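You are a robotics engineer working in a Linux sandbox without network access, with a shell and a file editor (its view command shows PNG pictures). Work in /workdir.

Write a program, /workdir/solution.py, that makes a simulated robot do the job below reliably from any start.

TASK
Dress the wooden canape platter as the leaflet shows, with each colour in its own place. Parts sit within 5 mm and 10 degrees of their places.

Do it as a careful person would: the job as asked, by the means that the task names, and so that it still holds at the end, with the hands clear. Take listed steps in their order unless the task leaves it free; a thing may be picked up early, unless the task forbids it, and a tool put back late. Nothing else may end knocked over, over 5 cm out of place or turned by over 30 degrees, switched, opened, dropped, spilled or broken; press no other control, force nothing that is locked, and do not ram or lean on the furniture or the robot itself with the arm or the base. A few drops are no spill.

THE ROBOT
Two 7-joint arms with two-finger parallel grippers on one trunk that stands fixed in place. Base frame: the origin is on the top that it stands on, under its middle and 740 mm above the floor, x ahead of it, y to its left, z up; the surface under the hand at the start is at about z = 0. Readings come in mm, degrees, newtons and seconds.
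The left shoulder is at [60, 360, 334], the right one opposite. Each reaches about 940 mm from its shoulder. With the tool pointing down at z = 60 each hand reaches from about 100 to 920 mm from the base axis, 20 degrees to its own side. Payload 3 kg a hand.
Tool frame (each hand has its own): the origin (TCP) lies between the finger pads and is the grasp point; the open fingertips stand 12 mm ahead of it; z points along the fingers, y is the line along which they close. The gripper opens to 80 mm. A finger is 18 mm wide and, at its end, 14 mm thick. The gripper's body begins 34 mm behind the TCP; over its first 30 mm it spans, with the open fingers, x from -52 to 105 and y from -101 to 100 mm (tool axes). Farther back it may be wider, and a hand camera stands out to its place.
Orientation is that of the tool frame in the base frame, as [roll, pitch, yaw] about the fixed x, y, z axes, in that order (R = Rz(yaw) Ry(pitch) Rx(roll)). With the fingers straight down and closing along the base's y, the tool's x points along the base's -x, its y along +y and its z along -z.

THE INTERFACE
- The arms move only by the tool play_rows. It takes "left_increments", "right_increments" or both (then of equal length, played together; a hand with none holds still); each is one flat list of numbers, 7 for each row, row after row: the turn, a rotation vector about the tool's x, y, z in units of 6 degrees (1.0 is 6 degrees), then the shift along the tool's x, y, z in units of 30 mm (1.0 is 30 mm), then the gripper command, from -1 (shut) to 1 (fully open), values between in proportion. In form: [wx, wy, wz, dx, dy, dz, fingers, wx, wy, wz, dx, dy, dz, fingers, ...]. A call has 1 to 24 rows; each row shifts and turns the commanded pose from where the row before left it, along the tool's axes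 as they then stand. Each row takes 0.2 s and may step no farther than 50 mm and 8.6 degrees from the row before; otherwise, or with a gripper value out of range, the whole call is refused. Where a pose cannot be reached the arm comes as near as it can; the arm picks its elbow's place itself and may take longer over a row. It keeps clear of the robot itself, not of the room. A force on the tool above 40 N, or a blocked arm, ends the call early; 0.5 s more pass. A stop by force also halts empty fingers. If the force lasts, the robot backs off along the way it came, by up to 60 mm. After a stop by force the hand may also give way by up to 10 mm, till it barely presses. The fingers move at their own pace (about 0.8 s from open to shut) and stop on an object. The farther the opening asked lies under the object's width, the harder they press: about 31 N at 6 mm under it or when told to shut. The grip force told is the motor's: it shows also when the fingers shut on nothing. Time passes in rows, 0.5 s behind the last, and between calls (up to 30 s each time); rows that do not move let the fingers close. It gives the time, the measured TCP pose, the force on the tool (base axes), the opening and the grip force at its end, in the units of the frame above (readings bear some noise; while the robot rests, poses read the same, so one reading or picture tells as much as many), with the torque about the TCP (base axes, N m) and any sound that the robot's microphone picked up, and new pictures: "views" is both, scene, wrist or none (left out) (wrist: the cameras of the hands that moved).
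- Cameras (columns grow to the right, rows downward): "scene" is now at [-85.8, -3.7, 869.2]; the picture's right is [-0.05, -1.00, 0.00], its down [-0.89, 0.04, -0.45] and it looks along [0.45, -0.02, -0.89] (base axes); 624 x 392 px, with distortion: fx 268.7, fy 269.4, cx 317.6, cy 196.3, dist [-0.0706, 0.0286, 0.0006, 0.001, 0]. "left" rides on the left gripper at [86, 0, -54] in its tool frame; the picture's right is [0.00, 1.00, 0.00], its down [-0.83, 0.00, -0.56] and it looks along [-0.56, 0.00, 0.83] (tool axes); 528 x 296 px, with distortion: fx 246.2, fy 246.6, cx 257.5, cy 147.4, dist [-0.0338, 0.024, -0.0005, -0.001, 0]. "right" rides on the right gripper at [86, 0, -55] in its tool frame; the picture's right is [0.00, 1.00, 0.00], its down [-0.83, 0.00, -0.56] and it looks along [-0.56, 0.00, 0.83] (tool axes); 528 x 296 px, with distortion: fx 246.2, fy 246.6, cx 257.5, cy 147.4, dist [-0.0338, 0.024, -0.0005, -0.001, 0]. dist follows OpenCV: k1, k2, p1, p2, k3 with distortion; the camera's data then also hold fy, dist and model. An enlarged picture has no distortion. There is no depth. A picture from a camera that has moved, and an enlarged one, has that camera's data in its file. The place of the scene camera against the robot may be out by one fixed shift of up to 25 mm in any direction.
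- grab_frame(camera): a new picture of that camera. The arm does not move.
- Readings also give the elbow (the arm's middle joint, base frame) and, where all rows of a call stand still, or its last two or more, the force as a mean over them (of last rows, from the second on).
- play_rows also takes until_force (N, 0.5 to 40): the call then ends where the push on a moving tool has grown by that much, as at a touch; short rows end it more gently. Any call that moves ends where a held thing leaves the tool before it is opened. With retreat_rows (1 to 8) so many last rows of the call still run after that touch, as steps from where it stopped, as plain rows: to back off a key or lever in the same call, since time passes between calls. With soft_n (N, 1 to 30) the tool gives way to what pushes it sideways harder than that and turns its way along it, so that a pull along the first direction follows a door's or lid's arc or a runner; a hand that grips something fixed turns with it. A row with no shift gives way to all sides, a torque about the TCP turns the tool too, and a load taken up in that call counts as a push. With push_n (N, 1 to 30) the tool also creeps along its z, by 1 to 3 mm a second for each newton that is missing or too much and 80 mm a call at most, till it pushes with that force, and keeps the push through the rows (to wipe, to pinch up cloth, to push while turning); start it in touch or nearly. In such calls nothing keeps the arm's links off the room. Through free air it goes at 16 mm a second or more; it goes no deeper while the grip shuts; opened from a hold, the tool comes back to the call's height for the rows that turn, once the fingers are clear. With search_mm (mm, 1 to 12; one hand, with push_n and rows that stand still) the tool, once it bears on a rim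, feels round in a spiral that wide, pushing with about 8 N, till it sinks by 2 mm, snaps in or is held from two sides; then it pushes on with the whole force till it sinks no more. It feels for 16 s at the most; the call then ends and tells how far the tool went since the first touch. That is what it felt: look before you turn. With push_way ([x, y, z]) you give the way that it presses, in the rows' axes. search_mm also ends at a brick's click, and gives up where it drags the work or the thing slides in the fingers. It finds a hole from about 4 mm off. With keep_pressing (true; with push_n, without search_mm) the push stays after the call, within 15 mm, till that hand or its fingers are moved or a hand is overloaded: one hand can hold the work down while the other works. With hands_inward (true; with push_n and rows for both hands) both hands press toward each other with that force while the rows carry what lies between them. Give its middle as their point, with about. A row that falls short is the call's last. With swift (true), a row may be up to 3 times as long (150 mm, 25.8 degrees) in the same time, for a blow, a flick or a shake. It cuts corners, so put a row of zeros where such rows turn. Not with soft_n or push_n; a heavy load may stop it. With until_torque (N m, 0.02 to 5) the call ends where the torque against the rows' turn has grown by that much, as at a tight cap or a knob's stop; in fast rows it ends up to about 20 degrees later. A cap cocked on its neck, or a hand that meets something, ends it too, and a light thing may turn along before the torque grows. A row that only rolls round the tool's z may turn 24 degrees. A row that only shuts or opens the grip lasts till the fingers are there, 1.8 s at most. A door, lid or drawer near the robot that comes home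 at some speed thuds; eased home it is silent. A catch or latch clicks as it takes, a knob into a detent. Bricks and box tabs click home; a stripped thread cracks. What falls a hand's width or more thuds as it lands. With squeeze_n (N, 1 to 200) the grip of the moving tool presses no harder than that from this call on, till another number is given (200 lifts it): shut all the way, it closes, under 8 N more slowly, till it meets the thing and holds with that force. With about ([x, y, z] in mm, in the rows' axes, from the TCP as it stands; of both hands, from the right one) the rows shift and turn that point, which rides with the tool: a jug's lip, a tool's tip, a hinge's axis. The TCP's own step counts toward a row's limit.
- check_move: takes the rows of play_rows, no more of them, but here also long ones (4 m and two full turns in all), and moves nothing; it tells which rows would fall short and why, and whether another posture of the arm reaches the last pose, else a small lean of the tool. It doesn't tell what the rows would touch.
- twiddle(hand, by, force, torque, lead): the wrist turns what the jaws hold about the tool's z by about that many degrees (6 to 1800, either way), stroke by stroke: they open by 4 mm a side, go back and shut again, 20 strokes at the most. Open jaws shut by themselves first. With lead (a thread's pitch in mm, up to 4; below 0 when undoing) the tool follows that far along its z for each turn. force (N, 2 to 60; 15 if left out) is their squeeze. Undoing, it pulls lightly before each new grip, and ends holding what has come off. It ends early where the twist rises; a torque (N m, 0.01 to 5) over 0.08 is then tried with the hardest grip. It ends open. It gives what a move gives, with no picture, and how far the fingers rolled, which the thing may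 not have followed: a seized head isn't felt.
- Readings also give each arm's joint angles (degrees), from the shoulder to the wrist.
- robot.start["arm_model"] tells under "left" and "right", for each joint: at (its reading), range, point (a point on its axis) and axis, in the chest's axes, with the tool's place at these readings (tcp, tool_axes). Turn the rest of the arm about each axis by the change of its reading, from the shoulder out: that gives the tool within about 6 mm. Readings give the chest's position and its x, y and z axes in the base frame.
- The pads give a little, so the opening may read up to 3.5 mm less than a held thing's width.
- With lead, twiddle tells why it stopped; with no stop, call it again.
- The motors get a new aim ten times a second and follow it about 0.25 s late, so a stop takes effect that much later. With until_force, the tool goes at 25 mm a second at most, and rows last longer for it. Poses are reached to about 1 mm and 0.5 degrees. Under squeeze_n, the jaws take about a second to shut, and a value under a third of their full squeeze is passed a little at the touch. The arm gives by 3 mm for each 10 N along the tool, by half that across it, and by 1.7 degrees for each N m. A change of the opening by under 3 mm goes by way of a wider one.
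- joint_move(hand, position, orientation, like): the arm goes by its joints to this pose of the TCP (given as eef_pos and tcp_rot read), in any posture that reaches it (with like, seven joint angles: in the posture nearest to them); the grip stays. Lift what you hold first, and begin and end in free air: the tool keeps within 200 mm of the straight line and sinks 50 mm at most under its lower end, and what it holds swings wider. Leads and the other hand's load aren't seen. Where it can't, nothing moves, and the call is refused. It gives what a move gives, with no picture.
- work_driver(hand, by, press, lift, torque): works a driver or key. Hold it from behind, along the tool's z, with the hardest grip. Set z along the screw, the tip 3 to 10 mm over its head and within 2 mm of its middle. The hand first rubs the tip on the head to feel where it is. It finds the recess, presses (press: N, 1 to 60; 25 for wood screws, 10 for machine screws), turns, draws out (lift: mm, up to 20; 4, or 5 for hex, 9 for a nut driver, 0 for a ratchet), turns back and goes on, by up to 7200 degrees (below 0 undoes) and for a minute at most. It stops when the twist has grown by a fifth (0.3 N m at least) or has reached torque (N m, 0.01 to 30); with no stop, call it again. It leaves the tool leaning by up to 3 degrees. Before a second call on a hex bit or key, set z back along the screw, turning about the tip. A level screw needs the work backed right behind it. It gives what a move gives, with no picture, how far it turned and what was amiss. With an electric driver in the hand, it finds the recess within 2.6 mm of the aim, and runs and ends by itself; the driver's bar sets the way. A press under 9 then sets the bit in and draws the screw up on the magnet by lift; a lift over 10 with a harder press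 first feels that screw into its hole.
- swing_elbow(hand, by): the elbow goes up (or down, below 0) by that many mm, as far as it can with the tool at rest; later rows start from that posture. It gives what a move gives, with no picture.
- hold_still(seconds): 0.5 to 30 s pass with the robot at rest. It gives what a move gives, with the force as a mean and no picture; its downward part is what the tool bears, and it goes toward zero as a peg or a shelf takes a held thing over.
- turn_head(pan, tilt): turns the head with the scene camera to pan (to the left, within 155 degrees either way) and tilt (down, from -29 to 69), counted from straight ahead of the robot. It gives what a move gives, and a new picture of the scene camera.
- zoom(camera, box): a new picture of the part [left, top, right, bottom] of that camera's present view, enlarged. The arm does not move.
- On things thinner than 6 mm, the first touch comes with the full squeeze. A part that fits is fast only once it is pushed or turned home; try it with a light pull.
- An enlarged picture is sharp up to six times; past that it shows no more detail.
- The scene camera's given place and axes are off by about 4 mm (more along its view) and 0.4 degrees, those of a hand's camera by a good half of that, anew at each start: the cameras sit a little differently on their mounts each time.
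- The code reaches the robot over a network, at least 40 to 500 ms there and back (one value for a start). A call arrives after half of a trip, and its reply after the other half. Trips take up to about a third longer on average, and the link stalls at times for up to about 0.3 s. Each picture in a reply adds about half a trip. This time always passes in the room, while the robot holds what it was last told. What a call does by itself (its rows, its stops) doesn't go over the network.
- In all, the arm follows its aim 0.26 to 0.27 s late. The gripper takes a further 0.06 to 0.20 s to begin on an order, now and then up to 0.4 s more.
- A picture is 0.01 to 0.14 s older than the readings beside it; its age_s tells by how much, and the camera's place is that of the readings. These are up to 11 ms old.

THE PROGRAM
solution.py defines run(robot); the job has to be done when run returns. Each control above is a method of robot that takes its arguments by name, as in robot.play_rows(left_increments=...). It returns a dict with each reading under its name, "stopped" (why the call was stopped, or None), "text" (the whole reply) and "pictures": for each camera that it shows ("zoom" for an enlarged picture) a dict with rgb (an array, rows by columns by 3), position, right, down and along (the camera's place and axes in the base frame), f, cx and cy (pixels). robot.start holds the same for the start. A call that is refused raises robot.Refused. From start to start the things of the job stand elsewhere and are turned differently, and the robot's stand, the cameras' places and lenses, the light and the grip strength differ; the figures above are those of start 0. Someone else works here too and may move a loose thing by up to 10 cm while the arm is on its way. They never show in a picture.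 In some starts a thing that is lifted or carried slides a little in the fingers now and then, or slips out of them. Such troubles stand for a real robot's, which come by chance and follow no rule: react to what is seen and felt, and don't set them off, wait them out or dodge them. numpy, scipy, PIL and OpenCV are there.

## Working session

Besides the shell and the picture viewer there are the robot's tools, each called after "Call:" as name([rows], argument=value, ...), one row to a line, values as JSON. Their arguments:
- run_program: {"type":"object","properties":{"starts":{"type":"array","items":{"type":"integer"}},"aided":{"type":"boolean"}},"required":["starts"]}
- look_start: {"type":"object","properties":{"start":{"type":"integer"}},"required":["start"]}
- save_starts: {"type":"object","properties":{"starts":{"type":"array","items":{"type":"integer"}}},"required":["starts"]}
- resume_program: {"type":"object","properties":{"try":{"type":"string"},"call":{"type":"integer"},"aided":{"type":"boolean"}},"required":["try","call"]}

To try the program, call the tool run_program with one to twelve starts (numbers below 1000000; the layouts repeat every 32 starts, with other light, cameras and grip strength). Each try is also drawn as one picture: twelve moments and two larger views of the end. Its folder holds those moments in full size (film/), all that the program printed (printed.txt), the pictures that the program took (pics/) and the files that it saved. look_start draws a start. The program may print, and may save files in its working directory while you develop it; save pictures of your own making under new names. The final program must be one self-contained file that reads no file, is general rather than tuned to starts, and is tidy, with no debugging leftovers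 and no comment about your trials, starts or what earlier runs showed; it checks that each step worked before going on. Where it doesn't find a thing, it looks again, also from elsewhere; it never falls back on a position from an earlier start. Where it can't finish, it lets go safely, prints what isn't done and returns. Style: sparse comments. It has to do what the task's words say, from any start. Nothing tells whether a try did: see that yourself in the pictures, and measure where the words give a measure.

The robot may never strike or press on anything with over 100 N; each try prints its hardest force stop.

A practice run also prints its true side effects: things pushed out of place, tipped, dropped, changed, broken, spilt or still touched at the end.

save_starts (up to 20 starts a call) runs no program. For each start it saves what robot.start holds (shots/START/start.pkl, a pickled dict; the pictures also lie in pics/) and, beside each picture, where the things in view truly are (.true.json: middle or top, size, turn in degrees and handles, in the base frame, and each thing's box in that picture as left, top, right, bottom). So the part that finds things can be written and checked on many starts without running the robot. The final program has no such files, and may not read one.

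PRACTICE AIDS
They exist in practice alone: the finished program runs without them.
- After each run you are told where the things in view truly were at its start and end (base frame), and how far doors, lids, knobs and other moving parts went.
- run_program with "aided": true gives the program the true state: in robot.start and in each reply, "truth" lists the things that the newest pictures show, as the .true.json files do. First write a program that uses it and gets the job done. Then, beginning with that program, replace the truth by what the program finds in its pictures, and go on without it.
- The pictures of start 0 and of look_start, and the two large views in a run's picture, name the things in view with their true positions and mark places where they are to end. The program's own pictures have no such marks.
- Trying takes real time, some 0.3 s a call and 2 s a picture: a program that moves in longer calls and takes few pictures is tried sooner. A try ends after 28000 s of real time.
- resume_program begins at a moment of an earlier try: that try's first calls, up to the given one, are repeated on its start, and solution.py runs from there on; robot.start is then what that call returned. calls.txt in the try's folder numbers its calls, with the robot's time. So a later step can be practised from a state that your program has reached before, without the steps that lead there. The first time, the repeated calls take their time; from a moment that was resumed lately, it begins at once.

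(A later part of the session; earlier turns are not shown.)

View /workdir/tmp/g.png

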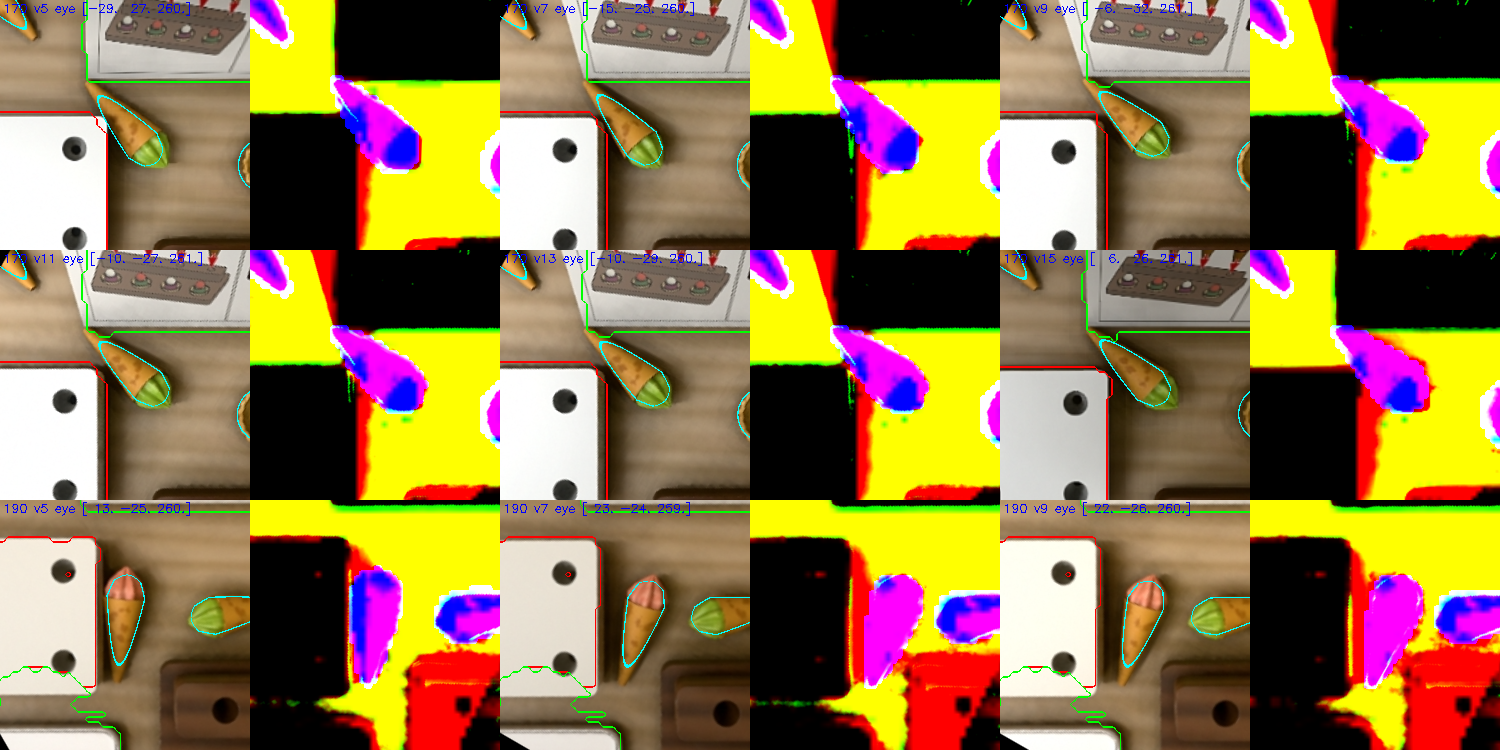

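```bash
cd /workdir; wc -l src/*.py; cat build.sh; cat src/k_work.py
```

```text
   68 src/a_head.py
  128 src/b_things.py
   92 src/c_arm.py
  179 src/d_view.py
  153 src/e_find.py
  128 src/f_parts.py
  153 src/g_world.py
  126 src/h_plan.py
  230 src/h_q_grasp.py
  134 src/i_hand.py
  115 src/j_job.py
  330 src/k_work.py
   76 src/z_dev.py
 1912 total
#!/bin/sh
cd /workdir; if [ "$1" = dev ]; then cat src/[a-z]_*.py > solution.py; else cat src/[a-y]_*.py > solution.py; fi; python -m py_compile solution.py && wc -l solution.py


# ---------------------------------------------------------------- the job

class Job(Scout):
    def __init__(self, robot):
        super().__init__(robot)
        self.failed_at, self.lost_at = [], None

    def failures(self, part):
        return sum(length(part.middle - place) < 25 for place in self.failed_at)

    def plan(self, part, target, hands, rough=None):
        """The hand that best brings the part to target, and its stop; no stop if none can take it up."""
        return self.cheapest([(hand, self.planner(hand).transfer(part, target, hand.joints, rough)) for hand in hands])

    def cheapest(self, options):
        return min(options, key=lambda option: option[1].cost + self.change_cost(option[0]) if option[1] else FAR)

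    def choose(self, target):
        """The part to deal with next for a target; those that have given trouble come last."""
        world = self.world

        def candidates():
            return [part for part in world.loose if part.kind == target.kind]

        def hemmed_in(cone):
            rest = [part for part in world.loose if part is cone] + [target]
            return not any(self.planner(hand).amid(rest).pick_up(cone, makeshift_holds(cone), hand.joints, limit=7.5)
                           for hand in self.hands)

        self.search(candidates, self.lost_at)
        if not candidates():
            raise Trouble(f"no {target.kind} is to be found")
        near = sorted(world.loose, key=lambda part: length(part.middle - target.middle))
        for part in near:  # a cone in its hole stands in the way of getting at those that lie close by
            if part.shape == target.shape == "cone" and length(part.middle - target.middle) < 240:
                if part.lying and self.failures(part) < 2 and hemmed_in(part):
                    return part
        return min((part for part in near if part.kind == target.kind), key=self.failures)

    def study(self, part, target):
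        """Look closely at a part. Gives it as now seen, with the best hand and stop for picking it up."""
        world, kind = self.world, part.kind
        place = self.lost_at = part.middle
        hand, stop = self.plan(part, target, self.hands)
        view = self.look(place, 250, [hand] if stop else None)
        self.settle_leaflets(view, place)
        world.take_stock(view)
        if part in world.loose:  # too much of it is hidden to find it afresh
            world.loose.remove(part)
            world.loose += [seen for seen in [fit_resting(view, part)] if seen.score > 0.4]
        part = min((part for part in world.loose if part.kind == kind), key=lambda part: length(part.middle - place), default=None)
        if part is None or length(part.middle - place) > 130:
            raise Trouble(f"the {kind} has gone from its place")
        if part.shape == "cup" and kind in world.tumbled and abs(part.axis[2]) > 0.8:
            part = self.which_way_up(part)
        hand, stop = self.plan(part, target, [hand], roughness(view))
        if stop is None or stop.cost > 9:
            hand, stop = self.plan(part, target, self.hands, roughness(view))
        if (part.lying or part.shape == "ball") and (stop is None or stop.cost > DETOUR + 7 + self.failures(part)):
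            rolling = self.cheapest([(each, self.planner(each).roll(part, each.joints)) for each in self.hands])
            note("rather roll", stop and round(stop.cost, 1), rolling[1] and rolling[1].stroke)
            hand, stop = rolling if rolling[1] else (hand, stop)
        note("plan", part.kind, hand.name, part.middle, stop and (round(stop.cost, 1), stop.direct, stop.R[:, 2].round(2) * 100, round(stop.opening)))
        return part, hand, stop

    def which_way_up(self, cup):
        """A standing cup, upright or upside down as a close look shows it."""
        view = self.look(cup.middle, 220)
        hand = min(self.hands, key=lambda hand: length(hand.pose[0] - view.tool[0]))
        if open_above(hand.enlarged(view, cup.middle + 10 * UP, 20), cup) == cup.lying:
            self.world.loose.remove(cup)
            cup = cup.reversed()
            self.world.loose.append(cup)
        note("way up", cup.kind, cup.axis)
        return cup

    def settle_leaflets(self, view, place):
        """Refine the place of a leaflet that stands near the work."""
        world = self.world
        for k, leaflet in enumerate(world.leaflets):
            if leaflet_block(leaflet).distance(place) < 140:
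                bare = copy(view)
                bare.open = view.unmasked
                bare = bare.without(world.loose)
                fitted, (share,) = fit_outline([bare], leaflet_outline, leaflet, [0.5, 0.5, 0.08], [5, 3, 2])
                note("leaflet", k, leaflet, fitted - leaflet, share)
                if share > 0.5:
                    world.leaflets[k] = fitted

    def lower(self, hand, p, R):
        """Go straight down to a pose, feeling for a touch; tells how far above it the hand stopped."""
        hand.line(p + max(hand.pose[0][2] - p[2], 8) * UP, R)
        touch = hand.line(p + 8 * UP, R, step=2.5, until_force=3)
        if not touch:
            hand.line(p + 7 * UP, R)
            touch = hand.line(p, R, step=1, until_force=3)
        miss = hand.pose[0] - p
        note("lowered", miss, bool(touch))
        return miss[2] if length(miss[:2]) < 3 else HOVER

    def approach(self, hand, stop):
        try:
            self.travel(hand, stop.hover)
        except NoWay:
            self.world.blocked.append((stop.p, stop.R))
            raise

    def aim(self, hand, part, stop):
        """A last look from over a stop; gives the part as seen, and the stop's pose made to fit it."""
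        view = hand.view()
        seen = fit_part([view], part, [4, 4, 1.5] + ([1, 4] if part.lying else [0.5, 0.5]), [8, 4, 2])
        note("hover", seen, view)
        if seen.score < 0.3 or length(seen.middle - part.middle) > 6:
            self.world.loose.remove(part)
            raise Trouble(f"the {part.kind} is no longer where it was")
        R = swing(part.axis, seen.axis) @ stop.R
        p = seen.middle + R @ stop.R.T @ (stop.p - part.middle)
        p[2] = max(p[2], stop.p[2] - 1)
        return seen, p, R

    def roll(self, hand, part, stop):
        """Roll a part out of a place where the fingers cannot get round it."""
        self.approach(hand, stop)
        _, p, R = self.aim(hand, part, stop)
        hand.set_fingers(0)
        if self.lower(hand, p - 8 * UP, R) < 13:
            start = hand.pose[0]
            hand.line(hand.pose[0] - UP)
            note("pressed", hand.pose[0] - start, hand.link.state[hand.name + "_ft_force"])
            hand.line(hand.pose[0] + stop.stroke, step=2, until_force=8)
            note("rolled", hand.pose[0] - start, hand.link.state[hand.name + "_ft_force"])
            part.foot = part.foot + stop.stroke / 3
        else:
            self.world.blocked.append((stop.p, stop.R))
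        hand.rise(HOVER, step=10)

    def pick_up(self, hand, part, stop):
        world = self.world
        self.approach(hand, stop)
        hand.set_fingers(stop.opening)
        seen, p, R = self.aim(hand, part, stop)
        short = self.lower(hand, p, R)
        if short > 3.5 and stop.opening > stop.span + 6:  # a finger may get past if it stays close to the part
            hand.rise(4)
            hand.set_fingers(stop.span + 4)
            short = self.lower(hand, p, R)
        if short > 3.5:
            world.blocked.append((stop.p, stop.R))
            hand.line(p + HOVER * UP, R)
            raise Trouble(f"the fingers do not get down to the {part.kind}")
        hand.set_fingers(0)
        world.loose.remove(part)
        note("shut", hand.opening)
        if abs(hand.opening + 1 - stop.width) > (7.5 if part.shape == "cone" else 3.5):
            hand.set_fingers(stop.opening)
            hand.rise(HOVER)
            raise Trouble(f"the {part.kind} was not caught")
        hand.held, hand.taken = in_tool(seen, *hand.pose), R
        hand.held.foot[1] -= (hand.held.foot - hand.held.axis * (hand.held.foot @ hand.held.axis))[1]
        hand.rise(HOVER, step=10)

    def check_hold(self, hand):
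        """Look how the part sits in the fingers. Gives the picture, and whether the part has slid."""
        view, expected, (p, R) = hand.view(), hand.load, hand.pose
        plain = expected.shape in ("tart", "cup")
        seen = near = fit_part([view], expected, [2 if plain else 0.5, 0.3, 0.6, 0.5, 0.3], [6, 4, 4], R)
        if near.score < 0.5 and expected.shape != "cone":  # too little of a held cone shows; a touch tells if it has slid
            pivot = p + PAD * R[:, 2]
            turns = [R @ turn("y", swung) @ R.T for swung in (0, -12, 12, -25, 25)]
            fits = [fit_part([view], expected.moved(T, pivot - T @ pivot), [3, 0.5, 3, 4, 1], [14, 6, 4], R) for T in turns]
            seen = max(fits, key=lambda fit: fit.score - angle(fit.axis, expected.axis) / 150)
        note("held", seen, view, hand, near.score)
        slid = seen.score > max(near.score + 0.25, 0.55) or (plain and seen.score > 0.6 and length(seen.middle - expected.middle) > 1.5)
        if slid:
            hand.held = in_tool(seen, p, R)
        return view.without([hand.load]), slid

    def release(self, hand, stop):
        hand.held = None
        hand.set_fingers(stop.opening)
        hand.rise(HOVER, step=10)

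    def put_aside(self, hand):
        """Lay the held part on a free spot of the table."""
        R = hand.taken if hand.held.shape == "cone" else swing(hand.held.axis, UP)
        stop = self.planner(hand).aside(hand.held, R, hand.joints)
        note("aside", stop.p)
        self.approach(hand, stop)
        self.lower(hand, stop.p - 2 * UP, stop.R)
        self.world.loose.append(hand.load)
        self.release(hand, stop)

    def set_down(self, hand, slot):
        world, sure = self.world, False
        for _ in range(5):
            target = world.place(slot)
            stop = self.planner(hand).set_down(hand.held, swing(hand.held.axis, UP), target.middle, hand.joints)
            if stop is None:
                break
            self.approach(hand, stop)
            view, slid = self.check_hold(hand)
            if slid:
                continue
            if not sure and not platter_shows(view.without(world.placed + world.loose), world.platter):
                sure = self.locate_platter()[0] < 2.5
                continue
            if self.lower(hand, stop.p, stop.R) < (10 if target.shape == "cone" else 4):
                return self.release(hand, stop)
            hand.line(stop.p + HOVER * UP, stop.R)
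            if self.locate_platter()[0] < 2.5:
                break
        raise Trouble(f"the {slot.kind} does not go into its place")

    def sighting(self, slot, view):
        """A slot's part as the picture shows it, and how far it is from its place."""
        target = self.world.place(slot)
        seen = fit_part([view], target, [3, 3, 0.2, 0.1, 0.1], [8, 4, 2])
        note("placed", seen, view, target)
        return seen, length(seen.middle - target.middle) if seen.score > 0.3 else FAR

    def confirm(self, slot, view):
        """Whether a slot's part is in its place. A doubt is settled from above; a part that sits badly counts as loose."""
        slot.filled = True
        for look in (lambda: view, lambda: self.locate_platter()[1], lambda: self.look(self.world.place(slot).middle, 190)):
            seen, off = self.sighting(slot, look())
            if off < (6 if seen.shape == "cone" else 4.2):
                return True
        slot.filled = False
        if off < FAR:
            self.world.loose.append(seen)
        self.lost_at = seen.middle
        return False

    def fill(self, slot):
        """One go at filling a slot; what lies in its way is taken off first."""
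        target = self.world.place(slot)
        bulk = target.balls()
        strays = [part for part in self.world.loose if (part.distance(bulk[:, :3]) < bulk[:, 3] + 5).any()]
        part = max(strays, key=lambda part: part.middle[2]) if strays else self.choose(target)
        self.failed_at.append(part.middle)
        part, hand, stop = self.study(part, target)
        if stop is None:
            raise Trouble(f"no hand can take up the {part.kind}")
        if stop.stroke is not None:
            return self.roll(hand, part, stop)
        self.pick_up(hand, part, stop)
        if not stop.direct or part.kind != slot.kind or len(strays) > 1:
            return self.put_aside(hand)
        self.set_down(hand, slot)
        if not self.confirm(slot, hand.view()):
            raise Trouble(f"the {slot.kind} does not sit in its place")

    def recover(self, trouble):
        """After a mishap, get the hands empty and clear; if it came with a part in hand, see what the platter holds."""
        upset = any(hand.held for hand in self.hands)
        for _ in range(8):
            print(trouble)
            if isinstance(trouble, Slipped):
                upset, self.lost_at = True, trouble.place
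            try:
                for hand in self.hands:
                    if hand.pose[0][2] < 70:
                        hand.rise(HOVER, step=10)
                    if hand.held:
                        self.put_aside(hand)
                return upset and self.inspect()
            except Trouble as next_trouble:
                trouble = next_trouble
        raise trouble

    def inspect(self):
        """See from above what the platter holds; a fallen part may have landed in place, or knocked another off."""
        world = self.world
        _, view = self.locate_platter()
        for top, upcoming in list(world.stacks()):
            astray = upcoming and upcoming.kind in world.lacking() and SHAPE[upcoming.kind] != "cup"
            seen, off = self.sighting(upcoming, view) if astray else (None, FAR)
            if off < 3 and seen.score > 0.6:
                upcoming.filled = True
            elif top and not self.confirm(top, view):
                print(f"the {top.kind} has left its place")
                world.tumbled.add(top.kind)
        world.take_stock(view)

    def dress(self):
        self.take_in_room()
        self.locate_platter([[hand] for hand in self.hands])
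        world = self.world
        self.search(lambda: not world.lacking())
        note("stock", world)
        tries = dict.fromkeys(world.slots, 0)
        while step := next((step for step in world.steps if not all(slot.filled for slot in step)), None):
            slot = min((slot for slot in step if not slot.filled), key=lambda slot: tries[slot] // 3)
            tries[slot] += 1
            if tries[slot] > 18:
                raise Trouble(f"the {slot.kind} cannot be put in its place")
            try:
                self.fill(slot)
                if all(slot.filled for slot in step):
                    self.inspect()
            except Trouble as trouble:
                world.tumbled.add(slot.kind)
                self.recover(trouble)

    def leave(self):
        """Let go of anything still held, as low as it will go, and take the hands away."""
        for hand in self.hands:
            with suppress(Trouble):
                if hand.held:
                    hand.line(hand.pose[0] - hand.load.bottom * UP, until_force=3)
                    hand.held = None
                    hand.set_fingers(hand.opening + 15)
                    hand.rise(HOVER)
            with suppress(Trouble):
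                self.travel(hand, PARKED)


def run(robot):
    job = Job(robot)
    try:
        job.dress()
    except Trouble as trouble:
        print("Giving up:", trouble)
    if job.world is None:
        return print("Not done: nothing is on the platter.")
    job.leave()
    missing = [slot.kind for slot in job.world.slots if not slot.filled]
    print(f"Not done: the platter lacks {', '.join(missing)}." if missing else "The platter is dressed.")
```

```bash
cd /workdir; cat src/h_plan.py src/h_q_grasp.py
```

```text
# ---------------------------------------------------------------- planning one arm's moves

class Planner:
    """Postures and ways for one arm, while the other stands still in the posture idle."""

    def __init__(self, world, arm, other, idle):
        self.world, self.arm, self.random = world, arm, np.random.default_rng()
        (p,), (R,) = other.pose(idle)
        self.idle = np.r_[other.body(idle)[0], [p + R @ [20, 0, -70]]], np.r_[other.radii, 130]

    def hand_room(self, p, R, opening, held=None, among=False):
        """The hand's least clearance at each pose; among lets the fingers down into trays and clutter."""
        local = np.vstack([PALM + [0, 0, 0, 1.5], fingers(opening)] + ([held.balls()] if held else []))
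        among = (np.arange(len(local)) >= len(PALM)) & among
        return self.world.room(carried(local[:, :3], p, R), local[:, 3], among).min(1)

    def arm_room(self, q):
        """The links' least clearance, and the hand's from the robot, less a margin."""
        body, (p, R) = self.arm.body(q), self.arm.pose(q)
        coarse = np.vstack([PALM[26:], balls([0], [-45, 45], [-8], 22)])
        hand = carried(coarse[:, :3], p, R)
        centres, radii = np.concatenate([body, hand], 1), np.r_[self.arm.radii, coarse[:, 3]]
        apart = length(centres[:, :, None] - self.idle[0]) - radii[:, None] - self.idle[1]
        rooms = [self.world.room(body[:, 4:], self.arm.radii[4:]).min(1), apart.min((1, 2)) - 20,
                 self.arm.own_room(body, hand, coarse[:, 3])]
        return np.min(rooms, 0) - 10

    def strain(self, q):
        """How awkward each posture is; infinite at a joint's limit."""
        spare = np.minimum(q - self.arm.low - [35, 45, 20, 12, 0, 25, 0], self.arm.high - [35, 0, 20, 0, 0, 0, 0] - q)
        twist = ((q[:, [0, 2, 4]] / [130, 100, 100]) ** 2).sum(1)
        return np.where(spare.min(1) > 4, 2 * np.exp(-spare / 10).sum(1) + twist, np.inf)

    def postures(self, p, R, near, tries=3, rise=0):
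        """The best posture for each tool pose and its cost; it must be able to rise from there."""
        count, arm = len(p), self.arm
        seeds = self.random.normal([0, 15, 0, 120, 0, 55, 0], [50, 35, 60, 15, 60, 25, 0], (tries, count, 7))
        seeds[0] = [0, 15, 0, 120, 0, 55, 0]
        bearing = np.degrees(np.arctan2(p[:, 1] - arm.points[0, 1], p[:, 0] - arm.points[0, 0]))
        seeds[..., 0] += np.sign(arm.axes[0, 2]) * bearing - seeds[..., 2] * 0.6
        seeds, p, R = seeds.reshape(-1, 7), np.tile(p, (tries, 1)), np.tile(R, (tries, 1, 1))
        left = arm.pose(seeds)[1].transpose(0, 2, 1) @ R
        roll = np.degrees(np.arctan2(left[:, 1, 0] - left[:, 0, 1], left[:, 0, 0] + left[:, 1, 1]))
        middle = (arm.low[6] + arm.high[6]) / 2
        seeds[:, 6] = (np.sign(arm.axes[6] @ arm.tool[:, 2]) * roll - middle + 180) % 360 - 180 + middle
        q, reached = arm.solve(p, R, np.clip(seeds, arm.low + 5, arm.high - 5), rounds=22, ease=0.25)
        cost = np.where(reached, self.strain(q) + length(q - near) / 150, np.inf)
        for lift in {0, rise}:
            good = np.isfinite(cost)
            if good.any():
                there, reached = arm.solve(p[good] + lift * UP, R[good], q[good], rounds=4)
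                room = self.arm_room(there)
                usable = reached & (room > 0) & np.isfinite(self.strain(there)) & (np.abs(there - q[good]).max(1) < 30)
                cost[good] += np.where(usable, np.exp(-room / 15), np.inf)
        best = cost.reshape(tries, count).argmin(0) * count + np.arange(count)
        return q[best], cost[best]

    def way(self, start, goal, opening, held):
        """Postures that lead from start to goal in straight joint moves, or None."""
        def room(q):
            return np.minimum(self.arm_room(q) + 8, self.hand_room(*self.arm.pose(q), opening, held))

        def free(q):
            needed = np.minimum(at_ends[0] - 2 + length(q - start) / 3, at_ends[1] - 2 + length(q - goal) / 3)
            return room(q) >= np.minimum(needed, 25)

        def passable(a, b):
            return free(np.linspace(a, b, int(length(b - a) / 2.5) + 2)).all()

        ends = np.array([start, goal])
        at_ends = room(ends)
        if passable(start, goal):
            return [goal]
        both = np.vstack([ends, ends, ends, ends, ends.mean(0), ends.mean(0)])
        p, R = self.arm.pose(both)
        raised = self.arm.solve(p + np.array([40, 40, 100, 100, 200, 200, 350, 350, 80, 200])[:, None] * UP, R, both, 10)[0]
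        for spread in (15, 35, 60):
            blend = self.random.random((80, 1))
            extra = raised[2] * blend + raised[3] * (1 - blend) + self.random.normal(0, spread, (80, 7))
            nodes = np.clip(np.vstack([raised, PARKED, extra]), self.arm.low + 4, self.arm.high - 4)
            nodes = np.vstack([ends, nodes[free(nodes) & np.isfinite(self.strain(nodes))]])
            spans, known = length(nodes[:, None] - nodes) + 20, set()
            for _ in range(120):
                total, before = dijkstra(spans, indices=0, return_predecessors=True)
                if np.isinf(total[1]):
                    break
                chain = [1]
                while chain[-1]:
                    chain.append(before[chain[-1]])
                for a, b in zip(chain, chain[1:]):
                    if (a, b) not in known and not passable(nodes[a], nodes[b]):
                        spans[a, b] = spans[b, a] = 0
                        break
                    known.add((a, b))
                else:
                    return list(nodes[chain[-2::-1]])
        return None

    def looks(self, target, distance, mount, near, wanted=None, tries=2):
        """Postures, best first, in which the camera has the target in sight; more of wanted in view is better."""
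        frames, costs = [], []
        for lean in (0, 15, 30, 45):
            for bearing in self.random.uniform(0, 60) + np.arange(0, 360, 60 if lean else 360):
                for roll in range(0, 360, 30):
                    frames.append(Rotation.from_rotvec(heading(bearing) * lean, degrees=True).as_matrix() @ turn("z", roll) @ DOWN)
                    costs.append((lean / 22) ** 2)
        frames, costs = np.array(frames), np.array(costs)
        eyes = target - frames @ unit(np.array([0, -0.12, 1])) * distance
        R = frames @ mount[1].T
        p = eyes - R @ mount[0]
        rays = target + (eyes - target)[:, None] * np.linspace(0.04, 0.9, 20)[:, None]
        hidden = np.min([screen.distance(rays).min(1) for screen in self.world.screens()], 0) < 5
        keep = np.flatnonzero(~hidden & (self.hand_room(p, R, 80) > 20))
        if not len(keep):
            return []
        q, cost = self.postures(p[keep], R[keep], near, tries)
        shade = length(rays[keep, :, None] - self.arm.body(q)[:, None]) - self.arm.radii
        idle = length(rays[keep, :, None] - self.idle[0]) - self.idle[1]
        cost += costs[keep] + np.where(np.minimum(shade.min((1, 2)), idle.min((1, 2))) > 10, 0, np.inf)
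        if wanted is not None:
            x, y, z = np.einsum("nki,nij->jnk", wanted - eyes[keep, None], frames[keep])
            covered = ((np.abs(x) < z) & (y > -0.57 * z) & (y < 0.3 * z) & (x * x + y * y + z * z < SHARP ** 2)).sum(1)
            cost -= 8 * covered / max(covered.max(), 1)
        return [(cost[k], q[k]) for k in np.argsort(cost)[:4] if np.isfinite(cost[k])]


# ---------------------------------------------------------------- planning a pick and a set-down

HOVER = 65
PAD = 3  # the middle of the pads lies this far ahead of the TCP
TURNS = turn("z", np.arange(0, 360, 10)[:, None])
DETOUR = 14  # the cost of putting a part aside and taking it up anew
FUTILE = 40  # the cost of a pose like one that has failed
STROKE = 33  # a fingertip goes this far to roll a part half as far


@dataclass(order=True)
class Hold:
    """How the fingers take a part: the tool's tilt from its axis, and where the middle of the pads lies."""
    cost: float
    tilt: float
    height: float
    shift: float = 0
    skew: float = 0
    lift: float = 0

    def width(self, part):
        """How wide the part is where the pads meet it."""
        if part.shape == "cone" and self.height < 56:
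            return 2 * np.interp(self.height + 9, *part.profile.T)
        return part.width


@dataclass
class Stop:
    """A pose down among the things, and the posture that hovers over it."""
    cost: float
    p: np.ndarray
    R: np.ndarray
    hover: np.ndarray
    opening: float = 0
    width: float = 0
    span: float = 0
    direct: bool = True
    stroke: np.ndarray = None


def standing_hold(part, tilt, shift, lift=0):
    """A hold on a tart, cup or ball with the pads no lower than its place on the platter lets them be."""
    cosine, sine, _ = heading(tilt)
    under = min((9 - shift * sine) / cosine, (9 + shift * cosine * np.sign(sine)) / max(abs(sine), 0.1))
    lowest = {"tart": 7, "cup": 14, "ball": 6}[part.shape]
    return Hold((tilt / 22) ** 2 + 0.6 * abs(shift) + lift, tilt, lowest + under, shift, lift=lift)


def cone_hold(tilt, height, skew):
    """A hold on a lying cone; at a tilt of 80 the tool is upright."""
    return Hold(abs(abs(tilt) - 55) / 30 + (tilt > 0) + abs(height - 56) / 7 + abs(skew) / 4,
                tilt, height, 3 * np.sign(tilt) * (abs(tilt) > 70), skew)


def steady_holds(part):
    """The holds from which a part can go straight into its place, best first."""
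    if part.shape == "cone" and part.lying:
        return sorted(cone_hold(*way) for way in lattice([-50, -35, 35, 50, 65, 80, 95, -80], [56, 48, 62], [0, 9, -9]))
    if part.shape == "cone":
        return [Hold(abs(tilt) / 20, tilt, 64) for tilt in (0, 15, -15, -30, 35, -45, 50)]
    ways = lattice([0, 14, -14, -26, 28, 42, -31, 53], [0, 4, -4, 7, -7])
    return sorted(standing_hold(part, tilt, shift) for tilt, shift in ways
                  if not part.lying and not (part.shape == "tart" and (shift or tilt > 45)))


def makeshift_holds(part):
    """The holds that get a part out of a tight place, or onto its foot, so that it can be taken up anew."""
    if part.shape == "cone" and part.lying:
        ways = lattice([-35, -50, -65, -80, -95, -108, 35, 50, 65, 80, 95, 110], [14, 25, 38, 56, 68], [0, 22, -22, 42, -42])
        return [Hold(abs(abs(tilt) - 75) / 15 + abs(height - 50) / 20 + abs(skew) / 8, tilt, height, 0, skew)
                for tilt, height, skew in ways if abs(tilt) < 90 + 0.55 * (height - 14) and (height > 14 or not skew)]
    if part.shape == "cone":
        return steady_holds(part)
    if part.lying:  # the tool leans so that it can right the part by leaning the other way
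        fallen = angle(part.axis, UP)
        return [Hold(cost + lift, lean - np.sign(lean) * fallen, part.profile[-1, 0] / 2, lift=lift)
                for cost, lean in ((0, 48), (1, 40), (1, -28), (3, 28), (4, -18), (6, 14), (9, -1), (9, 1))
                for lift in (0, 7, 12) if lift < 10 or fallen > 135]
    ways = lattice([0, 14, -14, -26, 28, 42, -31, 50, 53, 56], [0, 2, 4, -4, 7, -7], [0, 3, 6])
    return [standing_hold(part, tilt, shift, lift) for tilt, shift, lift in ways
            if not lift or (tilt > 45 and part.shape == "ball" and lift + shift < 9)]


def grips(part, hold):
    """The tool's poses for one hold, from every side that lets it point down."""
    frames = swing(UP, part.axis) @ TURNS
    R = frames @ turn("yx", [hold.tilt, hold.skew]) @ DOWN
    p = part.foot + hold.height * part.axis + hold.shift * frames[:, :, 0] + hold.lift * UP - PAD * R[:, :, 2]
    steep = (R[:, 2, 2] < -0.55) & (np.abs(R[:, 2, 1]) < 0.36)
    p, R = p[steep], R[steep]
    tips = carried(lattice([-9, 9], np.array([-1, 1]) * (hold.width(part) / 2 + 12), [12]), p, R)
    return p + np.maximum(max(part.bottom, 0) + 2.5 - tips[..., 2].min(1), 0)[:, None] * UP, R


def in_tool(part, p, R):
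    return part.moved(R.T, -R.T @ p)


class Handler(Planner):
    def cramp(self, p, R, opening):
        """The cost of the straight way down to each pose; infinite where the hand would touch something."""
        cost = np.zeros(len(p))
        for was, axes in self.world.blocked:
            alike = (length(p - was) < 20) & (np.abs(R[:, :, 1] @ axes[:, 1]) > 0.96) & (R[:, :, 2] @ axes[:, 2] > 0.98)
            cost += FUTILE * alike
        corner = p + R @ [-52, 0, -34]  # the robot keeps this corner of the gripper well away from the arms' feet
        tight = np.where(np.hypot(corner[:, 0] - 60, np.abs(corner[:, 1]) - 360) > 102, 0, np.inf)
        for lift in (0, 7, 20, 35, 50):
            free = np.isfinite(tight)
            room = self.hand_room(p[free] + lift * UP, R[free], opening, among=True)
            tight[free] = np.maximum(tight[free], np.where(room > 0.5, 5 * np.exp(-room / 4) * (lift > 0), np.inf))
        local = fingers(opening)
        room = (self.world.from_low(carried(local[:, :3], p, R), self.world.from_clutter, CLUTTER) - local[:, 3]).min(1)
        return cost + tight + 3 * ramp(room, 8, 2) + 5 * np.maximum(1 - room, 0)

    def best_stop(self, p, R, costs, near, limit=np.inf, **details):
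        """The cheapest of these poses that the arm can take, if it costs less than limit; details has a row for each pose."""
        best, order = None, np.argsort(costs)
        for some in np.split(order, range(36, len(order), 36)):
            some = some[costs[some] + 1 < limit]
            if not len(some):
                break
            q, cost = self.postures(p[some], R[some], near, tries=max(3, 24 // len(some)), rise=HOVER)
            cost += costs[some]
            k, j = cost.argmin(), some[cost.argmin()]
            if cost[k] < limit:
                hover = self.arm.solve(p[j:j + 1] + HOVER * UP, R[j:j + 1], q[k:k + 1], 8)[0][0]
                best, limit = Stop(cost[k], p[j], R[j], hover, **{name: rows[j] for name, rows in details.items()}), cost[k]
        return best

    def pick_up(self, part, holds, near, rough=None, limit=np.inf):
        """The best stop for any of these holds; rough tells how uneven the ground looks at given points."""
        poses = [grips(part, hold) for hold in holds]
        p, R = (np.concatenate(column) for column in zip(*poses))
        prices, widths, skews = np.repeat([(hold.cost, hold.width(part), np.radians(abs(hold.skew))) for hold in holds],
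                                          [len(pose[0]) for pose in poses], 0).T
        spans = (widths + 18 * np.sin(skews)) / np.cos(skews)
        costs, openings = np.full(len(p), np.inf), np.zeros(len(p))
        for span in np.unique(spans):
            some, usable = np.flatnonzero(spans == span), np.minimum(span + np.array([8, 15, 24]), 80)
            tight = np.array([self.cramp(p[some], R[some], opening) for opening in usable])
            tight[1:, np.isinf(tight[0])] = np.inf
            for cost, opening in zip(tight, usable if rough else ()):
                across = opening / 2 + np.array([0, 5, 10, 15])
                tips = carried(lattice([-9, -3, 3, 9], np.r_[across, -across], [12]), p[some], R[some])
                on_rim = ramp(np.abs(self.world.grid.look_up(self.world.from_tray, tips) + 5), 14, 9) * (tips[..., 2] < TRAY + 1)
                cost += (rough(tips) * (1 + 5 * on_rim)).mean(1)
            costs[some], openings[some] = tight.min(0), usable[tight.argmin(0)]
        return self.best_stop(p, R, costs + prices + 10 * R[:, 2, 1] ** 2, near, limit, opening=openings, width=widths, span=spans)

    def set_down(self, held, R, middle, near):
        """The best pose, turned from R in plan, that puts the held part's middle there or as little above as can be."""
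        R, opening = TURNS @ R, held.width + 11
        p, costs = middle - R @ held.middle, np.full(len(R), np.inf)
        tips = carried(lattice([-9, 9], [-opening / 2 - 14, opening / 2 + 14], [12]), p, R)
        least = max(self.world.ground(middle) + 1.5 - tips[..., 2].min(), 0)
        for drop in least + np.array([0, 1, 2, 3.5]):
            left = np.isinf(costs)
            p[left, 2] = (middle - R[left] @ held.middle)[:, 2] + drop
            costs[left] = self.cramp(p[left], R[left], opening) + (drop / 2) ** 2
        return self.best_stop(p, R, costs, near, opening=np.full(len(R), opening))

    def transfer(self, part, target, near, rough=None):
        """The best stop for picking up a part that is meant for target, with the cost of the whole way; or None."""
        best, limit = None, 2 * DETOUR
        for hold in steady_holds(part):
            first = hold.cost + 2.5 < limit and self.pick_up(part, [hold], near, rough, limit - 1)
            if first:
                held = in_tool(part, first.p, first.R)
                second = self.set_down(held, swing(held.axis, UP), target.middle, first.hover)
                if second and first.cost + second.cost < limit:
                    limit = first.cost + second.cost
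                    best = replace(first, cost=limit)
        if limit > DETOUR + 2:
            first = self.pick_up(part, makeshift_holds(part), near, rough, limit - DETOUR if best else np.inf)
            if first:
                return replace(first, cost=first.cost + DETOUR, direct=False)
        return best

    def amid(self, loose):
        """This planner in a world with other loose parts."""
        twin = copy(self)
        twin.world = copy(self.world)
        twin.world.loose = loose
        return twin

    def roll(self, part, near):
        """The best stop for rolling a part toward open ground with a fingertip on its top; or None."""
        height = 62 if part.shape == "cone" else part.profile[-1, 0] / 2
        radius = np.interp(height, *part.profile.T)
        top = part.foot + height * part.axis + radius * UP
        sides = np.array([-97, 97] if part.shape == "cone" else [-90, 90]) + np.degrees(np.arctan2(part.axis[1], part.axis[0]))
        rest, options = self.amid([other for other in self.world.loose if other is not part]), []
        for bearing in sides if part.lying else np.arange(0, 360, 30):
            way = heading(bearing)
            gain = np.diff(rest.world.openness(np.array([top, top + way * STROKE / 2]))[1])[0]
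            for quarter, tilt in lattice([0, 90, 180, 270], np.linspace(-29, 58, 13)) if gain > 5 else ():
                R = turn("yz", [tilt, bearing + quarter]) @ DOWN
                tip = lattice([-9, 9], [-14, 14], [12]) @ R.T
                lowest = tip[tip[:, 2] < tip[:, 2].min() + 1]
                behind = ((lowest.mean(0) - lowest) @ way).max()
                options.append((top + (behind + 2 - radius) * way - lowest.mean(0), R, STROKE * way, (tilt / 30) ** 2 - gain / 4))
        if not options:
            return None
        p, R, strokes, costs = map(np.array, zip(*options))
        return self.best_stop(p, R, costs + (rest.cramp(p - 2 * UP, R, 0) + rest.cramp(p + strokes - 2 * UP, R, 0)) / 4, near, stroke=strokes)

    def aside(self, held, R, near):
        """A stop that puts the held part on bare table, well clear of everything and not far from the platter.

        The tool leans as in R, or as nearly so as the table lets it.
        """
        world, spots, hand = self.world, self.world.grid.points[::3, ::3].reshape(-1, 3), np.vstack([PALM, fingers(60)])
        ease = Rotation.from_rotvec(3 * unit(np.cross(R[:, 2], -UP)), degrees=True).as_matrix()
        while R[2, 2] > -0.9 and (hand[:, :3] @ R[2] - hand[:, 3]).min() < held.moved(R, np.zeros(3)).bottom + 1:
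            R = ease @ R
        part = held.moved(R, np.zeros(3))
        clear, worth = world.openness(spots)
        worth -= 0.12 * length(spots - [*world.platter[:2], 0]) + 0.2 * np.maximum(240 - spots[:, 0], 0)
        worth[clear < length(part.middle - part.foot) + 22] = -FAR
        for _ in range(8):
            k = worth.argmax()
            stop = worth[k] > -FAR and self.set_down(held, R, spots[k] + (part.middle[2] - part.bottom) * UP, near)
            if stop:
                return stop
            worth[length(spots - spots[k]) < 70] = -FAR
        raise Trouble("there is no free spot on the table")
```

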